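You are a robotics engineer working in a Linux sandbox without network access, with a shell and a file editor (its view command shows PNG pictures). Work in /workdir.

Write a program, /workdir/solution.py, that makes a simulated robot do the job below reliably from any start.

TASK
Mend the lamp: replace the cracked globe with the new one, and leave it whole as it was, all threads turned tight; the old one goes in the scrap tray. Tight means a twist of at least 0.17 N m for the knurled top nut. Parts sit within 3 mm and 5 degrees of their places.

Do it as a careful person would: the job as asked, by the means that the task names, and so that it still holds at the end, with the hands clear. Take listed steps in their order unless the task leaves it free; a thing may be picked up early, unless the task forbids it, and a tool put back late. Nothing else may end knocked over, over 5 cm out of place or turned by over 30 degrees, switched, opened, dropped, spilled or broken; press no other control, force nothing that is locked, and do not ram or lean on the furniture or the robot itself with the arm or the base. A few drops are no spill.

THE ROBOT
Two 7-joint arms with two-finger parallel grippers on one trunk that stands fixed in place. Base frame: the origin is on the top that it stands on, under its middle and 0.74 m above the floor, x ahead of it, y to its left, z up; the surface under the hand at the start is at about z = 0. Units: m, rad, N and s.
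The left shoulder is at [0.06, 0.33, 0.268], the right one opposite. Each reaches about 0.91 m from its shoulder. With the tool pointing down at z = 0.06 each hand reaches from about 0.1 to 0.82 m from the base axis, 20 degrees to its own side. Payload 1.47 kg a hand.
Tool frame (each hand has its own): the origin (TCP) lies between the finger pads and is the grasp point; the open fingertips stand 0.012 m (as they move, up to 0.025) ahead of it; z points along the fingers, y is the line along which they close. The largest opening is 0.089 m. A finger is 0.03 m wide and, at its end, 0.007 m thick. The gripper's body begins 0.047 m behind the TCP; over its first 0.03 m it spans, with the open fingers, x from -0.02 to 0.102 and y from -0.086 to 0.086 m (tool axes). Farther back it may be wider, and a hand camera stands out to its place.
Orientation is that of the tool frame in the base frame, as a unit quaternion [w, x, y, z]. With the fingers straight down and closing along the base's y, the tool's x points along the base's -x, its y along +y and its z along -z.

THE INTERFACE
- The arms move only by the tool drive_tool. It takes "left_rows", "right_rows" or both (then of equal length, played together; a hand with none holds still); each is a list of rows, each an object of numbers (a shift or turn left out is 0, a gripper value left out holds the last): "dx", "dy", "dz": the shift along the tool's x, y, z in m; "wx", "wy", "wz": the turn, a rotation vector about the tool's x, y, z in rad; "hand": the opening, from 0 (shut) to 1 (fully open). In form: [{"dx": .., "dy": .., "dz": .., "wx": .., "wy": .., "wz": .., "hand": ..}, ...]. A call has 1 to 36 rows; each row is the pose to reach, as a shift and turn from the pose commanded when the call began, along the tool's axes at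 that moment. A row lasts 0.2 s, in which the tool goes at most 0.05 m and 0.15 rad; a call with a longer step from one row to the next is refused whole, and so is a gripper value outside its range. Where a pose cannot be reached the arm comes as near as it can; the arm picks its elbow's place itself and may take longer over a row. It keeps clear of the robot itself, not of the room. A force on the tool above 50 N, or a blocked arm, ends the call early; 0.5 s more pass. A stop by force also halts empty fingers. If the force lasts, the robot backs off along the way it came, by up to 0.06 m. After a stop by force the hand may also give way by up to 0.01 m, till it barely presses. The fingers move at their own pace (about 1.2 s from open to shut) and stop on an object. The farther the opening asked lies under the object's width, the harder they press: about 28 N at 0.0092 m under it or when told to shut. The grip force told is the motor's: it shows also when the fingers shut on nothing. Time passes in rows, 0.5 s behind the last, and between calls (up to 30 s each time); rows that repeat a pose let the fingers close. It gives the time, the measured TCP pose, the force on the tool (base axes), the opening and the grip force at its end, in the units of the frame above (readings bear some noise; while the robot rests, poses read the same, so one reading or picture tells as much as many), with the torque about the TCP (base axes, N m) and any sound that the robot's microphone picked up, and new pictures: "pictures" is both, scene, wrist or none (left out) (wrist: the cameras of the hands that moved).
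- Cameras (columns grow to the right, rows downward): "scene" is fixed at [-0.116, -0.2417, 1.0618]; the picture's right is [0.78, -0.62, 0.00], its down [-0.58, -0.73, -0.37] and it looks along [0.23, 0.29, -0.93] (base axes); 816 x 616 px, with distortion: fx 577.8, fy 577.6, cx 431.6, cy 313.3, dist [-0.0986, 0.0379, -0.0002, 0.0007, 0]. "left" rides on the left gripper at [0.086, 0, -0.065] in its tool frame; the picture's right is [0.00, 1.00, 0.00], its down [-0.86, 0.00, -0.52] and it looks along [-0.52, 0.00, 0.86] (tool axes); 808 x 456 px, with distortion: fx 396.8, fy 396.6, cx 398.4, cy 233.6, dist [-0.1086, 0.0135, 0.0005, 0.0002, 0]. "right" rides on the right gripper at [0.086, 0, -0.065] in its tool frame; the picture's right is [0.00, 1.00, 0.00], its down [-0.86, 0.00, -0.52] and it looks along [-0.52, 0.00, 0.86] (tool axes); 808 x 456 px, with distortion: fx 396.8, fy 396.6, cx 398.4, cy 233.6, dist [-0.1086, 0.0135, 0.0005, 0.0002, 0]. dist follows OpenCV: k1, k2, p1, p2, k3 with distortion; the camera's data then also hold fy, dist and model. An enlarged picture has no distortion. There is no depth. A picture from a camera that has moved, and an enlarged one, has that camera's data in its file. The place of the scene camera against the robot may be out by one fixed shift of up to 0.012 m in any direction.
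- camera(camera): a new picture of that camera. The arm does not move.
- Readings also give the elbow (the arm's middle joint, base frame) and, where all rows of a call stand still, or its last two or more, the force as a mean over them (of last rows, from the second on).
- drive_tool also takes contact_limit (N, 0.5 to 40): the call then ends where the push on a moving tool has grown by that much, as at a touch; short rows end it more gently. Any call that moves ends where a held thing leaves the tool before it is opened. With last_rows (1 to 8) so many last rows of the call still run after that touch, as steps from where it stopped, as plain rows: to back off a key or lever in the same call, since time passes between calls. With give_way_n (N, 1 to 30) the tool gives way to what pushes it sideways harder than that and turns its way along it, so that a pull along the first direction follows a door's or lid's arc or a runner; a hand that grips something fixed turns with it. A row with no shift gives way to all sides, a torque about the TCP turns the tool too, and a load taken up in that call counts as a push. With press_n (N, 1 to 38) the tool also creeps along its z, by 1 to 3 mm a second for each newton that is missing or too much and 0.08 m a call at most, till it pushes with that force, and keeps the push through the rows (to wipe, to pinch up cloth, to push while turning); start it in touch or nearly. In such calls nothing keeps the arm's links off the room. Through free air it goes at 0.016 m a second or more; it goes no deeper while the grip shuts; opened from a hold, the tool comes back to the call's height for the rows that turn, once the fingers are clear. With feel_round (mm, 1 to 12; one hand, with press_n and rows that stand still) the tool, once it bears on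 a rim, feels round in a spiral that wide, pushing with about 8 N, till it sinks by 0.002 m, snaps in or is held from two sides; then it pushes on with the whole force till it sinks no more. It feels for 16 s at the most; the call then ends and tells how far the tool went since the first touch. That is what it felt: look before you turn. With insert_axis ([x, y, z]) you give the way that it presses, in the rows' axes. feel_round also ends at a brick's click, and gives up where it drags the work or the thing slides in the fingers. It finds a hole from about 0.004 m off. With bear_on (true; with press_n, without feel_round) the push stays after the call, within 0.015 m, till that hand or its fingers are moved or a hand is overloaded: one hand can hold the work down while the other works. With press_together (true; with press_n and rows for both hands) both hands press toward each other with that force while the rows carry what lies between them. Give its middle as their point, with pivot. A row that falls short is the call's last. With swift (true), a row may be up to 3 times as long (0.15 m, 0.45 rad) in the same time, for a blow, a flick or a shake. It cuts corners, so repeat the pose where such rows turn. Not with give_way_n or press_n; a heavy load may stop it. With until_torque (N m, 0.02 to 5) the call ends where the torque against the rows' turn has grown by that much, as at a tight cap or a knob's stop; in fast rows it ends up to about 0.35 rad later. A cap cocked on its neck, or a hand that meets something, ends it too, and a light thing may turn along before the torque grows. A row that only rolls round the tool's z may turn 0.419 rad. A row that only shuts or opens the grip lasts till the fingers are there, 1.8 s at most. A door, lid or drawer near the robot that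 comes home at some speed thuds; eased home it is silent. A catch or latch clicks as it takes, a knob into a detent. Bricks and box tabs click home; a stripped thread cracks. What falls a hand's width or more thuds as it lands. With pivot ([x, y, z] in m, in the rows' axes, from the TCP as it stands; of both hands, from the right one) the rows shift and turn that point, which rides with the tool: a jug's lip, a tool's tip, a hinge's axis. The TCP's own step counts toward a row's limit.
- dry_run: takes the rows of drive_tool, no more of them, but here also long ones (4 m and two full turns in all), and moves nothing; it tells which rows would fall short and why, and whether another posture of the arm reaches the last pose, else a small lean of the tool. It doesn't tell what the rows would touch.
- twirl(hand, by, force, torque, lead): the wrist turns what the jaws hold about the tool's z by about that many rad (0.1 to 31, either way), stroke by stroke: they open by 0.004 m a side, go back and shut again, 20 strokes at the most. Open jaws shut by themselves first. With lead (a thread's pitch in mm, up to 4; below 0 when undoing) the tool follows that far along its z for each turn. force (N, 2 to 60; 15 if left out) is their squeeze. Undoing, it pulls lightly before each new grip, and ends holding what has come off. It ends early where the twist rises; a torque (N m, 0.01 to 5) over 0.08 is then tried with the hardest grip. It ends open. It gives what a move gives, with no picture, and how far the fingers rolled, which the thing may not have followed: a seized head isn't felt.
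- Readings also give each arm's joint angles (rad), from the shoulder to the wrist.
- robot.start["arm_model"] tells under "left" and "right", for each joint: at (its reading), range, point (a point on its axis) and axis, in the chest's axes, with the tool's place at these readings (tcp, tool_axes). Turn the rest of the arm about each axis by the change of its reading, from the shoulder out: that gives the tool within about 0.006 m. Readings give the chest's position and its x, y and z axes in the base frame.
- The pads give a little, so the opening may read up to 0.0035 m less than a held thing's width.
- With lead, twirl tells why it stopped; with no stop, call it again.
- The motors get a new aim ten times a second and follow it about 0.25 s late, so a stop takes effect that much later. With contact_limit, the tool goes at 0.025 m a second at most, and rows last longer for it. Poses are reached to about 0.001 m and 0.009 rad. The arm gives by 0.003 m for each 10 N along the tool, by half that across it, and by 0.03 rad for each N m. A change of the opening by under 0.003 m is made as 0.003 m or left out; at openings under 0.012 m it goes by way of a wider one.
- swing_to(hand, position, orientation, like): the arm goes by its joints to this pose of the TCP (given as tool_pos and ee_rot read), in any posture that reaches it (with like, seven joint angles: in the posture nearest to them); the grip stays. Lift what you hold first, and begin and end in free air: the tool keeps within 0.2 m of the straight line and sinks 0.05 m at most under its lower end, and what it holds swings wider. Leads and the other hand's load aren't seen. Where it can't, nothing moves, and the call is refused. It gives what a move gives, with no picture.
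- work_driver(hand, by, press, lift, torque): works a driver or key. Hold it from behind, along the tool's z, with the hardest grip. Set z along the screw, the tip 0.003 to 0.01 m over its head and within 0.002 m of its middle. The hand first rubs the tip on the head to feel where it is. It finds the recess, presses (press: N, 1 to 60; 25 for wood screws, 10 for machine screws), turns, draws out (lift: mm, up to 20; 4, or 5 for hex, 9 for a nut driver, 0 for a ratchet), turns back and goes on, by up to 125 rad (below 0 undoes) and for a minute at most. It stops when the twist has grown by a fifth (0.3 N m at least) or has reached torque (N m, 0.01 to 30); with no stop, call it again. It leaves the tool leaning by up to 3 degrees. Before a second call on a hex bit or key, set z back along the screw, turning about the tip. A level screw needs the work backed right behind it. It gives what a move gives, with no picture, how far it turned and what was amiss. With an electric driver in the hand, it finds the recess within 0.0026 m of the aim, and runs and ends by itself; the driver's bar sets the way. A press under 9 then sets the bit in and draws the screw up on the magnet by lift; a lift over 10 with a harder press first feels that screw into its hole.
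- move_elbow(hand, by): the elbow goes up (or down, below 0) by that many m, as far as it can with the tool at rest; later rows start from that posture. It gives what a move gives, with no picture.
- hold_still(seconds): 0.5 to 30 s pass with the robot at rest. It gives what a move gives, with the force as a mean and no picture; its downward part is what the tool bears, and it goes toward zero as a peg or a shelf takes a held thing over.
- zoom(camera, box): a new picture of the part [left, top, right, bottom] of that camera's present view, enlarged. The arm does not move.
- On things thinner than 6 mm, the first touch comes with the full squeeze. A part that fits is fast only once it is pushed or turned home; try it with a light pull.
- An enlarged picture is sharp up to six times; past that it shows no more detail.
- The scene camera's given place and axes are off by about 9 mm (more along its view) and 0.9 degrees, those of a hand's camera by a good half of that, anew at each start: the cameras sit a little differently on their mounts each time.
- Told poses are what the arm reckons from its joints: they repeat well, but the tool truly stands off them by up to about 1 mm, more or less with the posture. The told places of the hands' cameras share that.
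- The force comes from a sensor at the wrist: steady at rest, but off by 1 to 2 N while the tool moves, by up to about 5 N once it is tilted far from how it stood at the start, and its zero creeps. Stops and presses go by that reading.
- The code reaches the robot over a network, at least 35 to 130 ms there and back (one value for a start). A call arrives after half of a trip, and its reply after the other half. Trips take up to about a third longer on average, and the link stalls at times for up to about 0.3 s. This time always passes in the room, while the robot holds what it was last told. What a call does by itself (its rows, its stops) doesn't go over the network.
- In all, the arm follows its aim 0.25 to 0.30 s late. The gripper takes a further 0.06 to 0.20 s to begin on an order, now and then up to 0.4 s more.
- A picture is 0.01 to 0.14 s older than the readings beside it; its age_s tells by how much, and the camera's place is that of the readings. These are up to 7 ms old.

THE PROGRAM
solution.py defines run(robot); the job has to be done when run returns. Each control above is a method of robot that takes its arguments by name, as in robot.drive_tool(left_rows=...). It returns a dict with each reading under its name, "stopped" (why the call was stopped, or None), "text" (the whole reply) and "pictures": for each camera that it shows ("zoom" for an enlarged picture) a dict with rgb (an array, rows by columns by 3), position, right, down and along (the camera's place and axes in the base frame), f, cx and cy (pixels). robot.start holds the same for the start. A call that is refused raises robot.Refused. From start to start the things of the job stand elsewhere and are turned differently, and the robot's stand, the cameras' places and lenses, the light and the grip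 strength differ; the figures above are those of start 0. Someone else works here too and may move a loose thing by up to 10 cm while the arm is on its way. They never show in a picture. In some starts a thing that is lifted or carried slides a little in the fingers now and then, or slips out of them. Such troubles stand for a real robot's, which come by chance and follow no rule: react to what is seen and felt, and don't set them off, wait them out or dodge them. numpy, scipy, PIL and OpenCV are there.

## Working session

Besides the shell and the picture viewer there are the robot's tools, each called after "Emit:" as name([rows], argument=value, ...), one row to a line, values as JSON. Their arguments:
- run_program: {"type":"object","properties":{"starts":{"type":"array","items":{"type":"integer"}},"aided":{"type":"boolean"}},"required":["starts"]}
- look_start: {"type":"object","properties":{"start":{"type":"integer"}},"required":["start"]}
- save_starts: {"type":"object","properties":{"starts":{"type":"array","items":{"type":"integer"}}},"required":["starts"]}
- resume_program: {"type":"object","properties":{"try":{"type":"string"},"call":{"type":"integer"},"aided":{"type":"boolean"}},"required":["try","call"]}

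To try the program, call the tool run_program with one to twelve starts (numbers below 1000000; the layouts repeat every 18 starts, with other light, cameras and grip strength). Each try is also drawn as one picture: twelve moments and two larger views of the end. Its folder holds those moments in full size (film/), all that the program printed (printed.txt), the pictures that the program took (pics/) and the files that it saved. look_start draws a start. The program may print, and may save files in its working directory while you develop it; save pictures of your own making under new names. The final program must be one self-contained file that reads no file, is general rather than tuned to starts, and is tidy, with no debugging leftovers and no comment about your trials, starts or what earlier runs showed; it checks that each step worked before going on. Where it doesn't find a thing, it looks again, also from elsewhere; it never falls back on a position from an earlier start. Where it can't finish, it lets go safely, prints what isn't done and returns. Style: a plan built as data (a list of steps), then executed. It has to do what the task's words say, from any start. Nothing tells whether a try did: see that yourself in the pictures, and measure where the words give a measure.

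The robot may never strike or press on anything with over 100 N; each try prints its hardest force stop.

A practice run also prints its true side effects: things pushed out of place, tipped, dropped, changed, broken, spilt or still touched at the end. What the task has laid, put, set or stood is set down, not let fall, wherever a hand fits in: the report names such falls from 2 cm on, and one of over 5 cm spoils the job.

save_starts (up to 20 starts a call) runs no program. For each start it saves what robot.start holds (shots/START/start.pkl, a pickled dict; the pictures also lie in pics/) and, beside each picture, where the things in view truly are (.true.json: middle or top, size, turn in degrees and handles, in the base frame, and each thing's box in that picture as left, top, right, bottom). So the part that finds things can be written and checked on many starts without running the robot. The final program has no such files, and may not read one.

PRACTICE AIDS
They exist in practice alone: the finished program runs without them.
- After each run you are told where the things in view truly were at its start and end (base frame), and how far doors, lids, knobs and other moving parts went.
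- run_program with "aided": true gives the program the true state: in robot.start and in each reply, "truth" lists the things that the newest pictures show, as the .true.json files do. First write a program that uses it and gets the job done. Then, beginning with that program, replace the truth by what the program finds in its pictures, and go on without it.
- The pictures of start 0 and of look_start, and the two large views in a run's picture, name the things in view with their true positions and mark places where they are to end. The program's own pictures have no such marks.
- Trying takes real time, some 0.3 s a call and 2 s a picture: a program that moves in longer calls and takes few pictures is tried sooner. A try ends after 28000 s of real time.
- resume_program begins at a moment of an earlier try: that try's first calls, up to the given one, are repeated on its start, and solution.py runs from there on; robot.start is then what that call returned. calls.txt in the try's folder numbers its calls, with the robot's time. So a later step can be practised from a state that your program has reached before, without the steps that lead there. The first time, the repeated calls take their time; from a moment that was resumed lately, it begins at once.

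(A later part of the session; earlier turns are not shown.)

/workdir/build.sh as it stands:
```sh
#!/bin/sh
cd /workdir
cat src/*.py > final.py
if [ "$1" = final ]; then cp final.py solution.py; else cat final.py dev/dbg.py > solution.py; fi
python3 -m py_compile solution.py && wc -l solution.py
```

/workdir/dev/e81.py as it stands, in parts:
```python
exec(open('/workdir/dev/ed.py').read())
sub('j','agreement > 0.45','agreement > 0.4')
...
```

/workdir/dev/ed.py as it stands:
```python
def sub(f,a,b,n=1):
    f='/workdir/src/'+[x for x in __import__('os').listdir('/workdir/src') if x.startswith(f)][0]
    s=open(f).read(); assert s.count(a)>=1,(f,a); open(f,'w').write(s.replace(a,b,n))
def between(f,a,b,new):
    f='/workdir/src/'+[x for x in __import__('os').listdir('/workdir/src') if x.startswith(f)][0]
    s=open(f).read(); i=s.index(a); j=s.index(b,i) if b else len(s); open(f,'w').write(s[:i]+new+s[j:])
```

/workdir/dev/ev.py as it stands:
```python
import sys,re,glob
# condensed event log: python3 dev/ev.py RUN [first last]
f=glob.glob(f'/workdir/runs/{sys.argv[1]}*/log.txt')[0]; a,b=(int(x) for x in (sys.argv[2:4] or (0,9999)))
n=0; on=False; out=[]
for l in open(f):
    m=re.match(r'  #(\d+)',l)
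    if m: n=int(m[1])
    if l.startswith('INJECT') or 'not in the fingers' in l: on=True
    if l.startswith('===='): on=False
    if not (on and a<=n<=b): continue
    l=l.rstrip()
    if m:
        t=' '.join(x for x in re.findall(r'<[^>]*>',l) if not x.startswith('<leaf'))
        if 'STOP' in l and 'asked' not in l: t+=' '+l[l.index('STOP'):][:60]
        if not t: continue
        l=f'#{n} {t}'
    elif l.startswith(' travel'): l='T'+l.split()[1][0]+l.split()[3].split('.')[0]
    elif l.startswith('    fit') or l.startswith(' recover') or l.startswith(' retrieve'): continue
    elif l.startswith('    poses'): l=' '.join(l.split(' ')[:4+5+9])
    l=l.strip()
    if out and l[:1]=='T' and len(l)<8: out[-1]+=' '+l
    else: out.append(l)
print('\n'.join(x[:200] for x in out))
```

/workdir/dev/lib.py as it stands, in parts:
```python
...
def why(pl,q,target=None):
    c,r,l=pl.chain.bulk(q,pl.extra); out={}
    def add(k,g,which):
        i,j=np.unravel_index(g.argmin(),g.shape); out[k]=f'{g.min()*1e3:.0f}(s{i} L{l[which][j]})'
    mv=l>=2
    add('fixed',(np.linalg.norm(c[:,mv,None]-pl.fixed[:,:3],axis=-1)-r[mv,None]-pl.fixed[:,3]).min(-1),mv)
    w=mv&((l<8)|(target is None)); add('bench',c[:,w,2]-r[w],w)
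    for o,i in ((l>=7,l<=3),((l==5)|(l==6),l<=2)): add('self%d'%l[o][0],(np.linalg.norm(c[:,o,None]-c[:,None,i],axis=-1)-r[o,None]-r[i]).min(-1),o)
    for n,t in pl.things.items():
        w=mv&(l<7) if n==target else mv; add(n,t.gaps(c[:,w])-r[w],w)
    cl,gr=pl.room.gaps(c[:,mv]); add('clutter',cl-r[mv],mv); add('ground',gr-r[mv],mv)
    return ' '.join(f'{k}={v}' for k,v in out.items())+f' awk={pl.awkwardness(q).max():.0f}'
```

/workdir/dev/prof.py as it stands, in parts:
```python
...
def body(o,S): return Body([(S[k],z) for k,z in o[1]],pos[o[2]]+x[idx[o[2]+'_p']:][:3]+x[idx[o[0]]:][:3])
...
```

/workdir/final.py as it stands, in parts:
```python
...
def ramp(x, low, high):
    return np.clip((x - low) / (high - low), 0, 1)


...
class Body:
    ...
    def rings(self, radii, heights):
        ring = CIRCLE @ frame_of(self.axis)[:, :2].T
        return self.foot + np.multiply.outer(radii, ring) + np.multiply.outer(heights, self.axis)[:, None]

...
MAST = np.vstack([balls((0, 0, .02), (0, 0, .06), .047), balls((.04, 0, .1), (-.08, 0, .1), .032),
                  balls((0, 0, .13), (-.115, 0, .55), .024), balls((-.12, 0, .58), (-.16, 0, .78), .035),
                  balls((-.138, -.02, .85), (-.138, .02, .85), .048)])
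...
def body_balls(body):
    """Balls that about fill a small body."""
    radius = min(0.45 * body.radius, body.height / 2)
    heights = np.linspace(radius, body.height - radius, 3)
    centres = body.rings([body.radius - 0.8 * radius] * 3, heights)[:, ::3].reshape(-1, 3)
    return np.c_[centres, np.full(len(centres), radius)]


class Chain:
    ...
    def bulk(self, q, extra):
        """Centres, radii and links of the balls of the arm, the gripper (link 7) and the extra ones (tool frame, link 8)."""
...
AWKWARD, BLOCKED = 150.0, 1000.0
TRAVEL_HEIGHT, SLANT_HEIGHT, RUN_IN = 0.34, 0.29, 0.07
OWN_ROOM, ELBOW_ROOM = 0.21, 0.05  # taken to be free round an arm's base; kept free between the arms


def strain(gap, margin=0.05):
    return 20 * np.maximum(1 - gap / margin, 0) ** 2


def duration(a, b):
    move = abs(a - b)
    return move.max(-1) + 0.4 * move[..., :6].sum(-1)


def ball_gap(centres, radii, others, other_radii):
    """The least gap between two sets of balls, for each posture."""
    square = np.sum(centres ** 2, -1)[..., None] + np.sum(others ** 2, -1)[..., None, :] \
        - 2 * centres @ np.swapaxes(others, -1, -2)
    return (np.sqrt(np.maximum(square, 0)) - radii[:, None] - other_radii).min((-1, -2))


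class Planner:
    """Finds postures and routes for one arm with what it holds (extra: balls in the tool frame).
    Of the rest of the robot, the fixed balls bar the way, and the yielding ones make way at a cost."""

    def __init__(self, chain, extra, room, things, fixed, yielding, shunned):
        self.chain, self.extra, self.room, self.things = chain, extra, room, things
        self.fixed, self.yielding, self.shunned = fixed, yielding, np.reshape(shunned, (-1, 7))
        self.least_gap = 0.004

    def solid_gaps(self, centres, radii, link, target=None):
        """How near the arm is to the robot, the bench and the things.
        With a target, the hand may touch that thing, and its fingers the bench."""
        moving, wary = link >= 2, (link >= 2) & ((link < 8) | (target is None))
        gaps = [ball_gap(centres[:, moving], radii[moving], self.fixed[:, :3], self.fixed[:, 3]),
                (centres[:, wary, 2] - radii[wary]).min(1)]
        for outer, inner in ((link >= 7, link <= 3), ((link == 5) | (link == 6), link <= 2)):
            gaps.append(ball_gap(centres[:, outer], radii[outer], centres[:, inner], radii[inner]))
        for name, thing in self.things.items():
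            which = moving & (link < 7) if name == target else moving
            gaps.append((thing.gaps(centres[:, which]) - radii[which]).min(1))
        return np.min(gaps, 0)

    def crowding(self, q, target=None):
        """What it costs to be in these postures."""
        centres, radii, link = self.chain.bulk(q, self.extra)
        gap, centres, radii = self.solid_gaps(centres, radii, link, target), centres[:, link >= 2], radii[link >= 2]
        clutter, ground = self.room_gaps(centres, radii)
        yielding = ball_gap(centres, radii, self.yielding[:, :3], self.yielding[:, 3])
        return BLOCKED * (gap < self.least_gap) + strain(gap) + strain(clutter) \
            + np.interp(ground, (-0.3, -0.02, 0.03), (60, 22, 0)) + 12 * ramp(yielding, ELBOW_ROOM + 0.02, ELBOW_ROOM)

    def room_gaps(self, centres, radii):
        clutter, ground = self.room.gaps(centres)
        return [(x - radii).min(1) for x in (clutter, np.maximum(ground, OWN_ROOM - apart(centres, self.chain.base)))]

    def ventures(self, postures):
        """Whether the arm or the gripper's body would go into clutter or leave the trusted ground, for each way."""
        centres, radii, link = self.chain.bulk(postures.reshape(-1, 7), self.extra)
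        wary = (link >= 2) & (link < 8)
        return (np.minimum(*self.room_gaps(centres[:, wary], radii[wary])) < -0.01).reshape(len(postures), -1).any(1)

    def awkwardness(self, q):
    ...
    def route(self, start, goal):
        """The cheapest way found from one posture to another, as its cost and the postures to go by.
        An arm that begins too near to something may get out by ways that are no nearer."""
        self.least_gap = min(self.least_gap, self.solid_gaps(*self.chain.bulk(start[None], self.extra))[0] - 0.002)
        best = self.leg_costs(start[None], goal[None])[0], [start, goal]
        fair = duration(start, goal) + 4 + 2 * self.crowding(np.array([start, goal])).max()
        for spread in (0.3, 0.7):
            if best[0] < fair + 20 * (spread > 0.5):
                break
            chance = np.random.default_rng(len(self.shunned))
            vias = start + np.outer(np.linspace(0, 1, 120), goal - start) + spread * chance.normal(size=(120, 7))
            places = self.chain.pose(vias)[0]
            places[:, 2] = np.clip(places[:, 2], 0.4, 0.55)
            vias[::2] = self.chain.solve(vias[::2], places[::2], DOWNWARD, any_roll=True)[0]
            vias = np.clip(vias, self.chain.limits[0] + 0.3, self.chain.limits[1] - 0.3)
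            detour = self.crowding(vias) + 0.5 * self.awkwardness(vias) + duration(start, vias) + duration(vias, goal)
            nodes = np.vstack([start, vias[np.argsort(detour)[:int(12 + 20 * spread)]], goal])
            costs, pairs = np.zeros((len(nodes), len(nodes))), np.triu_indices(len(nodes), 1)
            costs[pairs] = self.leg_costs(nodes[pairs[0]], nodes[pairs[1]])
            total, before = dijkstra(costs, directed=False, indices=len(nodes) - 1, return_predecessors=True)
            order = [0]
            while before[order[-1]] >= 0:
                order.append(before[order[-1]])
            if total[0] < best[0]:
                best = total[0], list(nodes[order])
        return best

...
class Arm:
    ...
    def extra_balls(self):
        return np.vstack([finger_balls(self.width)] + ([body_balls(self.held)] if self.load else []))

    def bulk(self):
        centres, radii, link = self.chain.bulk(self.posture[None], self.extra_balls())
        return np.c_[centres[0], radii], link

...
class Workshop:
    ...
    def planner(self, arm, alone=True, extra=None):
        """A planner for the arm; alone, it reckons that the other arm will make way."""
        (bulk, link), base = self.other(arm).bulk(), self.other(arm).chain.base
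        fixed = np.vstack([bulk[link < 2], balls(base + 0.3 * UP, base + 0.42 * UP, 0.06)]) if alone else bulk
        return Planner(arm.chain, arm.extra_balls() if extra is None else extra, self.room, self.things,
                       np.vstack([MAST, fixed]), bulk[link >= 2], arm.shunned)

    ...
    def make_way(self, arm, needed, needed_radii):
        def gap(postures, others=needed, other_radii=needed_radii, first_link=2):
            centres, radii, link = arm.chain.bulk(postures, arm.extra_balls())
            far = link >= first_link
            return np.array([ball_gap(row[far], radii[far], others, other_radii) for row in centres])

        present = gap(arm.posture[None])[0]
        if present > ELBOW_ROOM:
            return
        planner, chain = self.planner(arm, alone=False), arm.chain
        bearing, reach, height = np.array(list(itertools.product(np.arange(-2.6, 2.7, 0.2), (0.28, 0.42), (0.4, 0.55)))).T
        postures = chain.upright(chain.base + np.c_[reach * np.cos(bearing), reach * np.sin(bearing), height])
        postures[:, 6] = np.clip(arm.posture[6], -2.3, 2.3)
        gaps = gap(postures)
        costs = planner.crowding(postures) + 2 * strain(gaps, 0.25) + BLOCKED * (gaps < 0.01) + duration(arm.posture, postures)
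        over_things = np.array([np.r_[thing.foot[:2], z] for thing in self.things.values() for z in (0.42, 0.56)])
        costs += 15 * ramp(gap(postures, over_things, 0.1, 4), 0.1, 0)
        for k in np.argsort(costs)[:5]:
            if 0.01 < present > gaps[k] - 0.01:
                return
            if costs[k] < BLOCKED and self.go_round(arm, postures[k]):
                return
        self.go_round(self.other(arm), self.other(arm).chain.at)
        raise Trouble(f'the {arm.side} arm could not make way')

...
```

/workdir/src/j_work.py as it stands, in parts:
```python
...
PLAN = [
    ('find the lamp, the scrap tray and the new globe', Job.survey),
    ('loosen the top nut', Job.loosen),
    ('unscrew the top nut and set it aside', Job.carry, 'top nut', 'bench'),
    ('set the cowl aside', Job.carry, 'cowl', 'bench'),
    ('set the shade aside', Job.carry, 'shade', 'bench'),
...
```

```bash
cd /workdir; cat > /tmp/e.py <<'EOF'
exec(open('/workdir/dev/ed.py').read())
sub('e','''    centres = body.rings([body.radius - 0.8 * radius] * 3, heights)[:, ::3].reshape(-1, 3)
''','''    ring = body.rings([body.radius - 0.8 * radius] * 3, heights)[:, ::3].reshape(-1, 3)
    centres = np.vstack([ring, body.foot + np.outer(heights, body.axis)])
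''')
between('g','''class Planner:''','''    def room_gaps(''','''class Planner:
    """Finds postures and routes for one arm with what it holds (extra: balls in the tool frame).
    Of the other arm, the fixed balls bar the way, and the yielding ones make way at a cost.
    Each posture that has failed (shunned) makes it warier of the other arm, which the robot guards by a wide margin."""

    def __init__(self, chain, extra, room, things, fixed, yielding, shunned):
        self.chain, self.extra, self.room, self.things = chain, extra, room, things
        self.fixed, self.yielding, self.shunned = fixed, yielding, np.reshape(shunned, (-1, 7))
        self.least_gap, self.wariness = 0.004, 12 + 35 * min(len(shunned), 5)

    def solid_gaps(self, centres, radii, link, target=None):
        """How near the arm is to the other arm (first), the mast, the bench, itself and the things.
        With a target, the hand may touch that thing, and its fingers the bench."""
        moving, wary = link >= 2, (link >= 2) & ((link < 8) | (target is None))
        gaps = [ball_gap(centres[:, moving], radii[moving], x[:, :3], x[:, 3]) for x in (self.fixed, MAST)]
        gaps.append((centres[:, wary, 2] - radii[wary]).min(1))
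        for outer, inner in ((link >= 7, link <= 3), ((link == 5) | (link == 6), link <= 2)):
            gaps.append(ball_gap(centres[:, outer], radii[outer], centres[:, inner], radii[inner]))
        for name, thing in self.things.items():
            which = moving & (link < 7) if name == target else moving
            gaps.append((thing.gaps(centres[:, which]) - radii[which]).min(1))
        return np.array(gaps)

    def crowding(self, q, target=None):
        """What it costs to be in these postures."""
        centres, radii, link = self.chain.bulk(q, self.extra)
        gaps, centres, radii = self.solid_gaps(centres, radii, link, target), centres[:, link >= 2], radii[link >= 2]
        clutter, ground = self.room_gaps(centres, radii)
        yielding = ball_gap(centres, radii, self.yielding[:, :3], self.yielding[:, 3])
        return BLOCKED * (gaps.min(0) < self.least_gap) + strain(gaps.min(0)) + self.wariness * ramp(gaps[0], *GUARD) \\
            + strain(clutter) + np.interp(ground, (-0.3, -0.02, 0.03), (60, 22, 0)) \\
            + 12 * ramp(yielding, ELBOW_ROOM + 0.02, ELBOW_ROOM)

''')
sub('g','''OWN_ROOM, ELBOW_ROOM = 0.21, 0.05  # taken to be free round an arm's base; kept free between the arms
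''','''OWN_ROOM, ELBOW_ROOM = 0.21, 0.05  # taken to be free round an arm's base; kept free between the arms
GUARD = 0.04, 0.015  # between these gaps the robot begins to refuse moves toward the other arm
''')
sub('g','''        self.least_gap = min(self.least_gap, self.solid_gaps(*self.chain.bulk(start[None], self.extra))[0] - 0.002)
''','''        self.least_gap = np.clip(self.solid_gaps(*self.chain.bulk(start[None], self.extra)).min() - 0.002, -0.008, 0.004)
''')
sub('g','''An arm that begins too near to something may''','''An arm that begins a little too near to something may''')
sub('i','''        return Planner(arm.chain, arm.extra_balls() if extra is None else extra, self.room, self.things,
                       np.vstack([MAST, fixed]), bulk[link >= 2], arm.shunned)''','''        return Planner(arm.chain, arm.extra_balls() if extra is None else extra, self.room, self.things,
                       fixed, bulk[link >= 2], arm.shunned)''')
sub('i','''        costs = planner.crowding(postures) + 2 * strain(gaps, 0.25) + BLOCKED * (gaps < 0.01) + duration(arm.posture, postures)
''','''        costs = planner.crowding(postures) + duration(arm.posture, postures)
        costs += 2 * strain(gaps, 0.25) + 40 * ramp(gaps, *GUARD) + BLOCKED * (gaps < 0.01)
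''')
EOF
python3 /tmp/e.py; rm dev/inject.py; ./build.sh; ls runs/053_start52/state_6*; cat > dev/resume.txt <<'EOF'
/workdir/runs/053_start52/state_6_call224.pkl
for a in job.arms: a.aim=a.pose; a.opening=a.width
del PLAN[2:]
EOF
sed -i "s/add('fixed',(np.linalg.norm(c\[:,mv,None\]-pl.fixed\[:,:3\],axis=-1)-r\[mv,None\]-pl.fixed\[:,3\]).min(-1),mv)/[add(k,(np.linalg.norm(c[:,mv,None]-x[:,:3],axis=-1)-r[mv,None]-x[:,3]).min(-1),mv) for k,x in (('fixed',pl.fixed),('mast',MAST))]/" dev/lib.py; python3 dev/ev.py 053_start81 | cut -c1-200 | awk '/INJECT drop of cracked/,0' | head -90
```

```text
2052 solution.py
runs/053_start52/state_6_call224.pkl
INJECT drop of cracked globe near [476 85 331]
#241 <old [493 2 46] y143 t67>
#242 <old [489 13 32] y86 t90>
put the cracked globe in the scrap tray: the cracked globe is not in the fingers
locate cracked globe Tl3 Tl10 Tl53
search old v[29, 30, 31] 0.15: 0.45[449 11] 0.29[520 -14] 0.27[477 2] Tl4 Tl7
search old v[32, 33] 0.15: 0.47[450 10] 0.31[519 -13] 0.26[453 -4]
poses old v[32, 33] 0.44@[488 10 34]t92h176 0.41@[488 12 33]t90h-8 0.37@[488 10 34]t88h-4 0.31@[490
INJECT drop of shade near [260 465 277]
#278 <shade [261 469 22] y-179 t0>
put the shade back: the shade is not in the fingers
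locate shade Tl21 Tl50
search shade v[39, 40] 0.15: 0.94[261 469] 0.45[303 436] 0.38[285 481]
poses shade v[39, 40] 0.80@[261 469 22]t0h98 0.19@[265 473 33]t129h-134 0.18@[264 465 33]t129h138 0.17@[264
take left cost 15.3 shade Tl15
#296 <shade [261 468 309] y-179 t0> Tl2
#297 <shade [418 300 308] y147 t0>
put_on_lamp left
#298 <shade [393 351 266] y147 t0>
#300 <shade [419 298 266] y147 t0>
#301 <shade [419 298 212] y147 t0>
#302 <shade [419 299 179] y147 t0>
INJECT drop of cowl near [431 142 400]
#314 <cowl [466 63 29] y-101 t113> <old [486 9 32] y93 t90>
#315 <cowl [492 64 11] y-100 t180>
put the cowl back: the cowl is not in the fingers
locate cowl Tl4 Tl12 Tl38
search cowl v[46, 47, 48] 0.15: 0.47[548 13] 0.34[552 -6] 0.33[408 15] Tl5 Tl30 Tl70
search cowl v[49, 50, 51] 0.15: 0.48[552 2] 0.46[542 9] 0.45[543 17]
poses cowl v[49, 50, 51] 0.31@[545 22 31]t96h47 0.30@[543 2 31]t101h123 0.27@[542 17 27]t127h45
hunt cowl
search cowl v[52, 53, 54] 0.2: 0.46[459 -52] 0.44[542 13] 0.43[470 -41] Tl5 Tl6 Tl88
search cowl v[55, 56, 57] 0.15: 0.48[540 6] 0.48[548 1] 0.48[540 5]
poses cowl v[55, 56, 57] 0.20@[459 -40 32]t78h-139 0.17@[467 -38 25]t133h2 0.17@[457 -42 29]t49h-151
hunt cowl
search cowl v[58, 59, 60] 0.2: 0.55[542 7] 0.49[459 -46] 0.48[464 -53] Tl3 Tl7 Tl29
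search cowl v[61, 62, 63] 0.15: 0.43[460 -50] 0.39[468 -46] 0.39[548 7] Tl4 Tl16 Tl68
search cowl v[64, 65, 66] 0.15: 0.50[543 5] 0.50[542 9] 0.47[459 -49]
poses cowl v[64, 65, 66] 0.20@[499 -9 31]t92h35 0.20@[511 -17 31]t94h-37 0.15@[499 -13 26]t130h-121
hunt cowl
search cowl v[67, 68, 69] 0.2: 0.46[459 -52] 0.45[552 -4] 0.44[546 13] Tl6 Tl6 Tl58
search cowl v[70, 71, 72] 0.15: 0.57[545 1] 0.51[539 18] 0.50[537 5] Tl4 Tl5 Tl32
search cowl v[73, 74, 75] 0.15: 0.44[501 -34] 0.41[470 -45] 0.41[534 7]
poses cowl v[73, 74, 75] 0.20@[388 72 31]t100h-52 0.19@[387 75 30]t57h128 0.16@[387 74 30]t57h131
hunt cowl
search cowl v[76, 77, 78] 0.2: 0.42[540 13] 0.41[459 -52] 0.41[486 -52] Tl2 Tl14 Tl21
search cowl v[79, 80, 81] 0.15: 0.42[547 16] 0.40[385 52] 0.39[543 14]
poses cowl v[79, 80, 81] 0.21@[477 124 31]t60h38 0.17@[458 119 31]t98h132 0.16@[476 126 31]t63h40
put the cowl back: the cowl was not found
locate cowl
hunt cowl
search cowl v[82, 83, 84] 0.2: 0.50[542 6] 0.49[552 2] 0.46[459 -52] Tl2 Tl8 Tl61
search cowl v[85, 86, 87] 0.15: 0.56[545 1] 0.52[537 5] 0.50[539 15]
poses cowl v[85, 86, 87] 0.14@[405 11 25]t132h-138 0.11@[410 20 31]t63h-134 0.11@[404 11 25]t132h-149
hunt cowl
search cowl v[88, 89, 90] 0.2: 0.58[536 13] 0.52[459 -46] 0.46[464 -53]
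search cowl v[88, 89, 90] 0.75: 0.56[537 15] 0.51[460 -44] 0.47[459 -51] Tl15
go_round right Tl13 Tl61
search cowl v[91, 92, 93] 0.15: 0.38[-36 -30] 0.37[1 -48] 0.34[30 -36]
poses cowl v[91, 92, 93] 0.28@[-34 -22 27]t86h31 0.24@[-32 -30 27]t91h-137 0.21@[-11 -25 21]t132h130
hunt cowl
search cowl v[94, 95, 96] 0.2: 0.45[459 -52] 0.44[542 13] 0.41[549 20]
search cowl v[94, 95, 96] 0.75: 0.48[14 -32] 0.47[-9 -40] 0.45[543 9] Tl1 Tl17 Tl68
search cowl v[97, 98, 99] 0.15: 0.35[-33 -33] 0.34[-21 33] 0.31[37 -10] Tl1 Tl6 Tl86
search cowl v[100, 101, 102] 0.15: 0.37[35 -3] 0.35[-49 0] 0.34[-35 -32] Tl4 Tl8 Tl42
search cowl v[103, 104, 105] 0.15: 0.33[-47 14] 0.28[-24 30] 0.27[-33 -30] Tl0 Tl10 Tl74
search cowl v[106, 107, 108] 0.15: 0.40[-49 0] 0.35[32 -32] 0.33[-32 -35] Tl4 Tl18 Tl55
search cowl v[109, 110, 111] 0.15: 0.29[-33 -33] 0.26[84 -174] 0.26[-30 24] Tl20 Tl41
go_round right Tl50
go_round right
search cowl v[112, 113, 114] 0.15: 0.29[215 -221] 0.29[197 -216] 0.27[41 -26]
put the cowl back: the cowl was not found
locate cowl Tl8 Tl12
search cowl v[115, 116] 0.15: 0.15[192 -369] 0.13[178 -365] 0.12[171 -369]
hunt cowl
search cowl v[117, 118, 119] 0.2: 0.43[542 13] 0.39[540 13] 0.38[549 20]
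search cowl v[117, 118, 119] 0.75: 0.44[543 9] 0.42[542 15] 0.39[544 22]
hunt cowl
search cowl v[120, 121, 122] 0.2: 0.43[542 13] 0.40[540 13] 0.39[549 20]
search cowl v[120, 121, 122] 0.75: 0.44[543 9] 0.41[542 15] 0.40[544 22] Tl4
search cowl v[123, 124, 125, 126, 127] 0.2: 0.49[542 7] 0.49[546 2] 0.48[476 -47]
search cowl v[123, 124, 125, 126, 127] 0.75: 0.50[548 -2] 0.48[543 9] 0.47[471 -51] Tl5 Tl38
search cowl v[128, 129] 0.15:
hunt cowl
search cowl v[130, 131, 132] 0.2: 0.55[464 -47] 0.43[459 -52] 0.43[542 13]
search cowl v[130, 131, 132] 0.75: 0.57[465 -45] 0.44[543 9] 0.42[542 15] Tl7
search cowl v[133, 134, 135, 136, 137] 0.2: 0.56[470 -47] 0.54[542 7] 0.47[546 2]
search cowl v[133, 134, 135, 136, 137] 0.75: 0.56[471 -51] 0.52[543 9] 0.49[548 -2] Tl8 Tl8 Tl58
search cowl v[138, 139, 140] 0.15: 0.52[546 3] 0.51[540 18] 0.51[538 10]
poses cowl v[138, 139, 140] 0.24@[438 6 27]t127h-140 0.20@[441 -2 26]t130h109 0.17@[438 2 31]t98h-149
```

Emit:
resume_program(try="053_start52", call=243, aided=true)

```text
start 52: the program ran to its end; ended at 640 s after 89 calls; force stops 0; side effects: none; picture: runs/054_start52/film.png
truly, at the start (base frame, m): new globe middle [0.058, -0.205, 0.04], turned 71.0 degrees; lamp shade middle [0.13, -0.05, 0.179], turned -90.0 degrees; vent cowl middle [0.13, -0.05, 0.207], turned -90.0 degrees; knurled top nut middle [0.13, -0.05, 0.224], turned -90.0 degrees; scrap tray top [0.216, 0.253, 0.004], turned -111.0 degrees; lamp leaflet middle [0.489, 0.176, 0.133], turned -96.0 degrees
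truly, at the end (base frame, m): new globe middle [0.131, -0.051, 0.134], turned 81.0 degrees; lamp shade middle [0.13, -0.051, 0.179], turned 177.0 degrees; vent cowl middle [0.32, -0.075, 0.007], turned -85.0 degrees; knurled top nut middle [0.274, -0.164, 0.01], turned -5.0 degrees; cracked globe middle [0.219, 0.254, 0.044], turned -104.0 degrees; scrap tray top [0.216, 0.253, 0.004], turned -111.0 degrees; lamp tank middle [0.131, -0.05, 0.112], turned -88.0 degrees
fit the new globe: the left arm fell short
fit the new globe: the left arm fell short
fit the new globe: the left arm fell short
fit the new globe: the new globe stands where an upright hand cannot take it
The lamp is mended.
real 321 cpu 54 sim 640.1 pics 43 MB 218
```

```bash
cd /workdir; grep -n "<tank" runs/053_start51/log.txt | sed -E 's/^([0-9]+): +(#[0-9]+).*(<tank[^>]*>).*/\1 \2 \3/' | awk '{printf "%s; ", $0}' | cut -c1-2500; echo; python3 dev/ev.py 053_start51 | cut -c1-170 | awk '/INJECT drop of top nut near .394/,0' | head -150
```

```text
105 #76 <tank [437 -198 112] y137 t0>; 198 #160 <tank [436 -200 112] y137 t0>; 201 #163 <tank [438 -200 112] y-164 t0>; 207 #169 <tank [437 -200 112] y-95 t0>; 820 #532 <tank [435 -201 112] y-85 t0>; 862 #562 <tank [432 -201 112] y-85 t0>; 925 #603 <tank [432 -203 116] y-85 t0>; 929 #605 <tank [433 -202 119] y-85 t0>; 930 #606 <tank [433 -202 112] y-85 t0>; 939 #613 <tank [433 -203 114] y-85 t0>; 943 #615 <tank [430 -203 119] y-85 t0>; 944 #616 <tank [430 -203 112] y-85 t0>; 946 #618 <tank [430 -202 116] y-85 t0>; 950 #620 <tank [431 -201 119] y-85 t0>; 951 #621 <tank [431 -202 112] y-85 t0>; 953 #623 <tank [431 -201 115] y-85 t0>; 957 #625 <tank [432 -204 119] y-85 t0>; 958 #626 <tank [433 -204 112] y-85 t0>; 960 #628 <tank [432 -204 116] y-85 t0>; 964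 #630 <tank [431 -204 118] y-85 t0>; 965 #631 <tank [431 -204 112] y-85 t0>; 967 #633 <tank [430 -204 116] y-85 t0>; 971 #635 <tank [433 -201 117] y-85 t0>; 972 #636 <tank [433 -201 112] y-85 t0>; 974 #638 <tank [432 -201 116] y-85 t0>; 978 #640 <tank [435 -202 118] y-85 t0>; 979 #641 <tank [435 -202 112] y-85 t0>; 1009 #663 <tank [433 -201 112] y-85 t0>; 1056 #693 <tank [432 -203 115] y-85 t0>; 1060 #695 <tank [435 -203 120] y-85 t0>; 1061 #696 <tank [434 -203 112] y-85 t0>; 1063 #698 <tank [434 -202 115] y-85 t0>; 1067 #700 <tank [431 -203 119] y-85 t0>; 1068 #701 <tank [431 -203 112] y-85 t0>; 1070 #703 <tank [430 -203 115] y-85 t0>; 1074 #705 <tank [431 -201 119] y-85 t0>; 1075 #706 <tank [432 -202 112] y-85 t0>; 1077 #708 <tank [428 -202 112] y-85 t0>; 1090 #717 <tank [426 -202 112] y-85 t0>; 1139 #752 <tank [423 -201 112] y-85 t0>; 1165 #768 <tank [424 -204 114] y-85 t0>; 1169 #770 <tank [425 -203 121] y-85 t0>; 1170 #771 <tank [427 -203 112] y-85 t0>; 1172 #773 <tank [425 -202 113] y-85 t0>; 1176 #775 <tank [422 -203 124] y-85 t1>; 1177 #776 <tank [422 -203 113] y-85 t0>; 1179 #778 <tank [423 -203 117] y-85 t0>; 1184 #781 <tank [423 -202 113] y-85 t0>; 1186 #783 <tank [423 -202 117] y-85 t0>; 1190 #785 <tank [426 -205 118] y-85 t1>; 1191 #786 <tank [425 -205 113] y-85 t1>; 1193 #788 <tank [425 -204 117] y-85 t1>; 1197 #790 <tank [423 -205 118] y-85 t1>; 1198 #791 <tank [422 -205 113] y-85 t1>; 1200 #793 <tank [423 -205 117] y-84 t1>; 1204 #795 <tank [425 -202 118] y-84 t1>; 1205 #796 <tank [424 -203 113] y-84 t1>; 1207 #798 <tank [425 -202 117] y-84 t1>; 1211 #800 <tank [428 -204 120] y-84 t1>; 1212 #801 <tank [427 -203 113] y-84 t1>; 1214 #803 <tank [427 -203 117] y-84 t1>; 1218 #805 <tank [420 -203 

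INJECT drop of top nut near [394 -16 223]
#478 <nut [405 78 10] y41 t0>
start the top nut on its thread: the top nut is not in the fingers
locate top nut Tr0 Tr3 Tr53
search nut v[86, 87, 88] 0.15: 0.81[404 79] 0.79[397 69] 0.77[395 76] Tr1 Tr4 Tr61
search nut v[89, 90, 91] 0.15: 0.83[406 77] 0.76[396 77] 0.75[409 71]
poses nut v[89, 90, 91] 0.80@[405 77 10]t2h173 0.40@[404 78 14]t32h99 0.38@[406 78 15]t37h29
take right cost 20.6 top nut Tr20
#507 <nut [405 77 321] y41 t0> Tr3
#508 <nut [508 -95 316] y-22 t9>
#509 <nut [537 -185 381] y-51 t0>
#510 <nut [438 -200 322] y-36 t0>
put_on_lamp right
#511 <nut [445 -210 254] y-36 t0>
#513 <nut [439 -202 252] y-36 t2>
#514 <nut [439 -201 237] y-36 t2>
#515 <nut [439 -201 233] y-36 t2>
#517 <nut [439 -201 239] y-36 t2>
#519 <nut [439 -201 236] y-36 t2>
#520 <nut [439 -201 233] y-36 t2>
#522 <nut [439 -201 239] y-36 t2>
#524 <nut [440 -200 236] y-36 t2>
#525 <nut [440 -201 234] y-36 t3>
#527 <nut [440 -201 241] y-36 t3>
#529 <nut [437 -201 237] y-36 t3>
#530 <nut [437 -200 230] y-35 t0>
#532 <new [435 -201 134] y77 t180> <shade [435 -200 179] y-68 t0> <cowl [435 -201 207] y-143 t0> <nut [438 -200 238] y-29 t1> <tank [435 -201 112] y-85 t0>
#534 <nut [438 -199 234] y-29 t0>
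#537 <nut [437 -200 240] y-29 t0>
#539 <nut [439 -202 237] y-29 t0>
#540 <nut [439 -203 234] y-29 t0>
#542 <nut [438 -203 240] y-29 t0>
#544 <nut [437 -202 238] y-29 t2>
#545 <nut [437 -202 234] y-29 t2>
#547 <nut [437 -203 240] y-29 t2>
#549 <nut [439 -200 237] y-29 t2>
#550 <nut [439 -200 234] y-29 t2>
#552 <nut [439 -200 240] y-29 t2>
#554 <nut [441 -201 237] y-29 t2>
#555 <nut [441 -201 234] y-29 t2>
#557 <nut [441 -201 241] y-29 t2>
#559 <nut [434 -201 236] y-29 t2>
#560 <nut [435 -201 230] y-28 t0>
#562 <new [432 -202 134] y77 t180> <shade [432 -201 179] y-68 t0> <cowl [432 -202 207] y-143 t0> <nut [435 -200 237] y-28 t0> <tank [432 -201 112] y-85 t0>
#564 <nut [437 -197 235] y-28 t0>
#567 <nut [438 -198 240] y-28 t0>
#569 <nut [438 -204 237] y-28 t1>
#570 <nut [438 -204 234] y-28 t1>
#572 <nut [437 -204 239] y-28 t1>
#574 <nut [440 -199 236] y-28 t1>
#575 <nut [440 -199 234] y-28 t1>
#577 <nut [439 -199 240] y-28 t1>
#579 <nut [434 -203 238] y-28 t1>
#580 <nut [434 -203 234] y-28 t1>
#582 <nut [434 -203 240] y-28 t1>
#584 <nut [435 -199 238] y-28 t1>
#585 <nut [435 -199 234] y-28 t1>
#587 <nut [434 -199 239] y-28 t1>
#589 <nut [440 -202 237] y-28 t1>
#590 <nut [440 -202 234] y-28 t1>
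#592 <nut [440 -202 239] y-28 t1>
start the top nut on its thread: the top nut does not go onto the lamp
#594 <nut [439 -203 320] y-28 t1> Tr0
#595 <nut [438 -201 320] y-26 t4>
put_on_lamp right
#596 <nut [447 -211 251] y-26 t1>
#599 <nut [433 -203 252] y-26 t1>
#600 <nut [434 -203 234] y-26 t0>
#602 <nut [432 -202 230] y-26 t0>
#603 <new [432 -203 137] y77 t180> <shade [432 -202 182] y-68 t0> <cowl [432 -203 210] y-143 t0> <nut [432 -203 233] y-26 t0> <tank [432 -203 116] y-85 t0>
#605 <new [433 -202 140] y77 t180> <shade [433 -202 185] y-68 t0> <cowl [433 -203 213] y-143 t0> <nut [433 -202 236] y-26 t0> <tank [433 -202 119] y-85 t0>
#606 <new [433 -202 134] y77 t180> <shade [433 -202 179] y-68 t0> <cowl [433 -203 207] y-143 t0> <nut [433 -202 230] y-26 t0> <tank [433 -202 112] y-85 t0>
#607 <nut [433 -203 233] y-26 t0>
#608 <nut [433 -203 239] y-26 t0>
#610 <nut [434 -203 235] y-26 t0>
#611 <nut [433 -202 230] y-26 t0>
#612 <shade [435 -202 179] y-68 t0> <cowl [435 -203 207] y-143 t0> <nut [435 -202 230] y-26 t0>
#613 <new [433 -203 136] y77 t180> <cowl [434 -203 209] y-143 t0> <tank [433 -203 114] y-85 t0>
#615 <new [431 -203 141] y77 t180> <shade [431 -202 185] y-68 t0> <cowl [431 -203 214] y-143 t0> <nut [431 -203 236] y-26 t0> <tank [430 -203 119] y-85 t0>
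#616 <new [430 -203 134] y77 t180> <shade [430 -202 179] y-68 t0> <cowl [431 -203 207] y-143 t0> <nut [430 -202 230] y-26 t0> <tank [430 -203 112] y-85 t0>
#618 <new [430 -203 137] y77 t180> <shade [430 -202 182] y-68 t0> <cowl [430 -203 210] y-143 t0> <nut [430 -202 233] y-26 t0> <tank [430 -202 116] y-85 t0>
#620 <new [431 -201 141] y77 t180> <shade [431 -201 186] y-68 t0> <cowl [431 -201 214] y-143 t0> <nut [431 -201 237] y-26 t0> <tank [431 -201 119] y-85 t0>
#621 <new [431 -202 134] y77 t180> <shade [431 -201 179] y-68 t0> <cowl [431 -202 207] y-143 t0> <nut [431 -201 230] y-26 t0> <tank [431 -202 112] y-85 t0>
#623 <new [431 -202 137] y77 t180> <shade [431 -201 182] y-68 t0> <cowl [431 -202 210] y-143 t0> <nut [431 -201 233] y-26 t0> <tank [431 -201 115] y-85 t0>
#625 <new [432 -205 141] y77 t180> <shade [432 -204 185] y-68 t0> <cowl [433 -205 214] y-143 t0> <nut [432 -204 236] y-26 t0> <tank [432 -204 119] y-85 t0>
#626 <new [433 -204 134] y77 t180> <shade [433 -204 179] y-68 t0> <cowl [433 -204 207] y-143 t0> <nut [433 -204 230] y-26 t0> <tank [433 -204 112] y-85 t0>
#628 <new [432 -204 137] y77 t180> <shade [432 -203 182] y-68 t0> <cowl [433 -204 210] y-143 t0> <nut [432 -204 233] y-26 t0> <tank [432 -204 116] y-85 t0>
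#630 <new [431 -204 140] y77 t180> <shade [431 -204 184] y-68 t0> <cowl [431 -204 213] y-143 t0> <nut [431 -204 235] y-26 t0> <tank [431 -204 118] y-85 t0>
#631 <new [431 -204 134] y77 t180> <shade [431 -204 179] y-68 t0> <cowl [431 -204 207] y-143 t0> <nut [431 -204 230] y-26 t0> <tank [431 -204 112] y-85 t0>
#633 <new [430 -204 138] y77 t180> <shade [431 -204 183] y-68 t0> <cowl [431 -204 211] y-143 t0> <nut [430 -204 234] y-26 t0> <tank [430 -204 116] y-85 t0>
#635 <new [433 -201 139] y77 t180> <shade [433 -201 183] y-68 t0> <cowl [433 -202 212] y-143 t0> <nut [433 -201 234] y-26 t0> <tank [433 -201 117] y-85 t0>
#636 <new [433 -201 134] y77 t180> <shade [433 -201 179] y-68 t0> <cowl [433 -201 207] y-143 t0> <nut [433 -201 230] y-26 t0> <tank [433 -201 112] y-85 t0>
#638 <new [432 -201 138] y77 t180> <shade [433 -200 182] y-68 t0> <cowl [433 -201 211] y-143 t0> <nut [433 -201 233] y-26 t0> <tank [432 -201 116] y-85 t0>
#640 <new [435 -202 140] y77 t180> <shade [435 -201 184] y-68 t0> <cowl [435 -202 213] y-143 t0> <nut [435 -202 235] y-26 t0> <tank [435 -202 118] y-85 t0>
#641 <new [435 -202 134] y77 t180> <shade [435 -201 179] y-68 t0> <cowl [435 -202 207] y-143 t0> <nut [435 -202 231] y-26 t0> <tank [435 -202 112] y-85 t0>
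#642 <nut [436 -202 243] y-26 t0>
#643 <nut [435 -202 248] y-26 t0>
#645 <nut [428 -203 236] y-26 t0>
#646 <nut [430 -202 234] y-26 t0>
#648 <nut [429 -203 240] y-26 t0>
#650 <nut [432 -200 237] y-26 t0>
#651 <nut [433 -199 234] y-26 t0>
#653 <nut [432 -199 240] y-26 t0>
#655 <nut [432 -205 237] y-26 t0>
#656 <nut [433 -205 234] y-26 t0>
#658 <nut [432 -206 240] y-26 t0>
#660 <nut [435 -201 236] y-26 t0>
#661 <nut [435 -201 231] y-26 t0>
#663 <new [433 -202 134] y77 t180> <shade [432 -202 179] y-68 t0> <cowl [433 -202 207] y-143 t0> <nut [434 -200 237] y-26 t0> <tank [433 -201 112] y-85 t0>
#665 <nut [429 -204 235] y-26 t0>
#668 <nut [429 -204 241] y-26 t0>
#670 <nut [429 -200 236] y-26 t0>
#671 <nut [429 -200 234] y-26 t0>
#673 <nut [429 -200 240] y-26 t0>
#675 <nut [434 -204 238] y-26 t0>
#676 <nut [435 -204 234] y-26 t0>
#678 <nut [435 -204 241] y-26 t0>
start the top nut on its thread: the top nut does not go onto the lamp
#680 <nut [435 -204 317] y-26 t0> Tr0
#681 <nut [432 -203 317] y-25 t6>
put_on_lamp right
#682 <nut [441 -212 251] y-25 t1>
#684 <nut [433 -203 251] y-25 t1>
#685 <nut [433 -203 236] y-25 t1>
#686 <nut [433 -202 232] y-25 t1>
#688 <nut [433 -203 238] y-25 t1>
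#690 <nut [433 -203 236] y-25 t1>
#691 <nut [433 -202 232] y-25 t1>
#693 <new [432 -204 137] y77 t180> <shade [431 -204 181] y-68 t0> <cowl [432 -204 210] y-143 t0> <tank [432 -203 115] y-85 t0>
#695 <new [435 -203 141] y77 t180> <shade [434 -203 186] y-68 t0> <cowl [434 -203 214] y-144 t0> <nut [435 -203 237] y-25 t0> <tank [435 -203 120] y-85 t0>
#696 <new [434 -203 134] y77 t180> <shade [434 -203 179] y-68 t0> <cowl [434 -203 207] y-144 t0> <nut [434 -203 230] y-25 t0> <tank [434 -203 112] y-85 t0>
#698 <new [434 -203 137] y77 t180> <shade [433 -203 181] y-68 t0> <cowl [434 -203 210] y-144 t0> <nut [434 -203 232] y-25 t0> <tank [434 -202 115] y-85 t0>
#700 <new [431 -203 141] y77 t180> <shade [431 -203 185] y-68 t0> <cowl [431 -203 214] y-144 t0> <nut [431 -203 236] y-25 t0> <tank [431 -203 119] y-85 t0>
#701 <new [431 -203 134] y77 t180> <shade [430 -203 179] y-68 t0> <cowl [431 -203 207] y-144 t0> <nut [431 -202 230] y-25 t0> <tank [431 -203 112] y-85 t0>
#703 <new [430 -203 137] y77 t180> <shade [430 -203 181] y-68 t0> <cowl [430 -203 210] y-144 t0> <nut [430 -202 232] y-25 t0> <tank [430 -203 115] y-85 t0>
#705 <new [431 -201 141] y77 t180> <shade [431 -201 186] y-68 t0> <cowl [431 -201 214] y-144 t0> <nut [431 -201 237] y-25 t0> <tank [431 -201 119] y-85 t0>
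#706 <new [432 -202 134] y77 t180> <shade [431 -202 179] y-68 t0> <cowl [432 -202 207] y-144 t0> <nut [432 -201 230] y-25 t0> <tank [432 -202 112] y-85 t0>
#708 <new [428 -203 134] y77 t180> <shade [428 -203 179] y-68 t0> <cowl [428 -203 207] y-144 t0> <nut [433 -201 240] y-25 t1> <tank [428 -202 112] y-85 t0>
#710 <nut [433 -203 234] y-25 t0>
#712 <nut [432 -202 239] y-25 t0>
#714 <nut [429 -202 236] y-25 t0>
#715 <nut [429 -202 231] y-25 t0>
#717 <new [426 -203 134] y77 t180> <shade [426 -203 179] y-68 t0> <nut [429 -202 237] y-25 t0> <tank [426 -202 112] y-85 t0>
#719 <nut [431 -199 235] y-25 t0>
#722 <nut [431 -199 240] y-25 t0>
#724 <nut [433 -200 236] y-25 t0>
#725 <nut [433 -200 234] y-25 t0>
#727 <nut [433 -200 241] y-25 t0>
#729 <nut [426 -200 237] y-25 t0>
#730 <nut [426 -201 233] y-25 t0>
```

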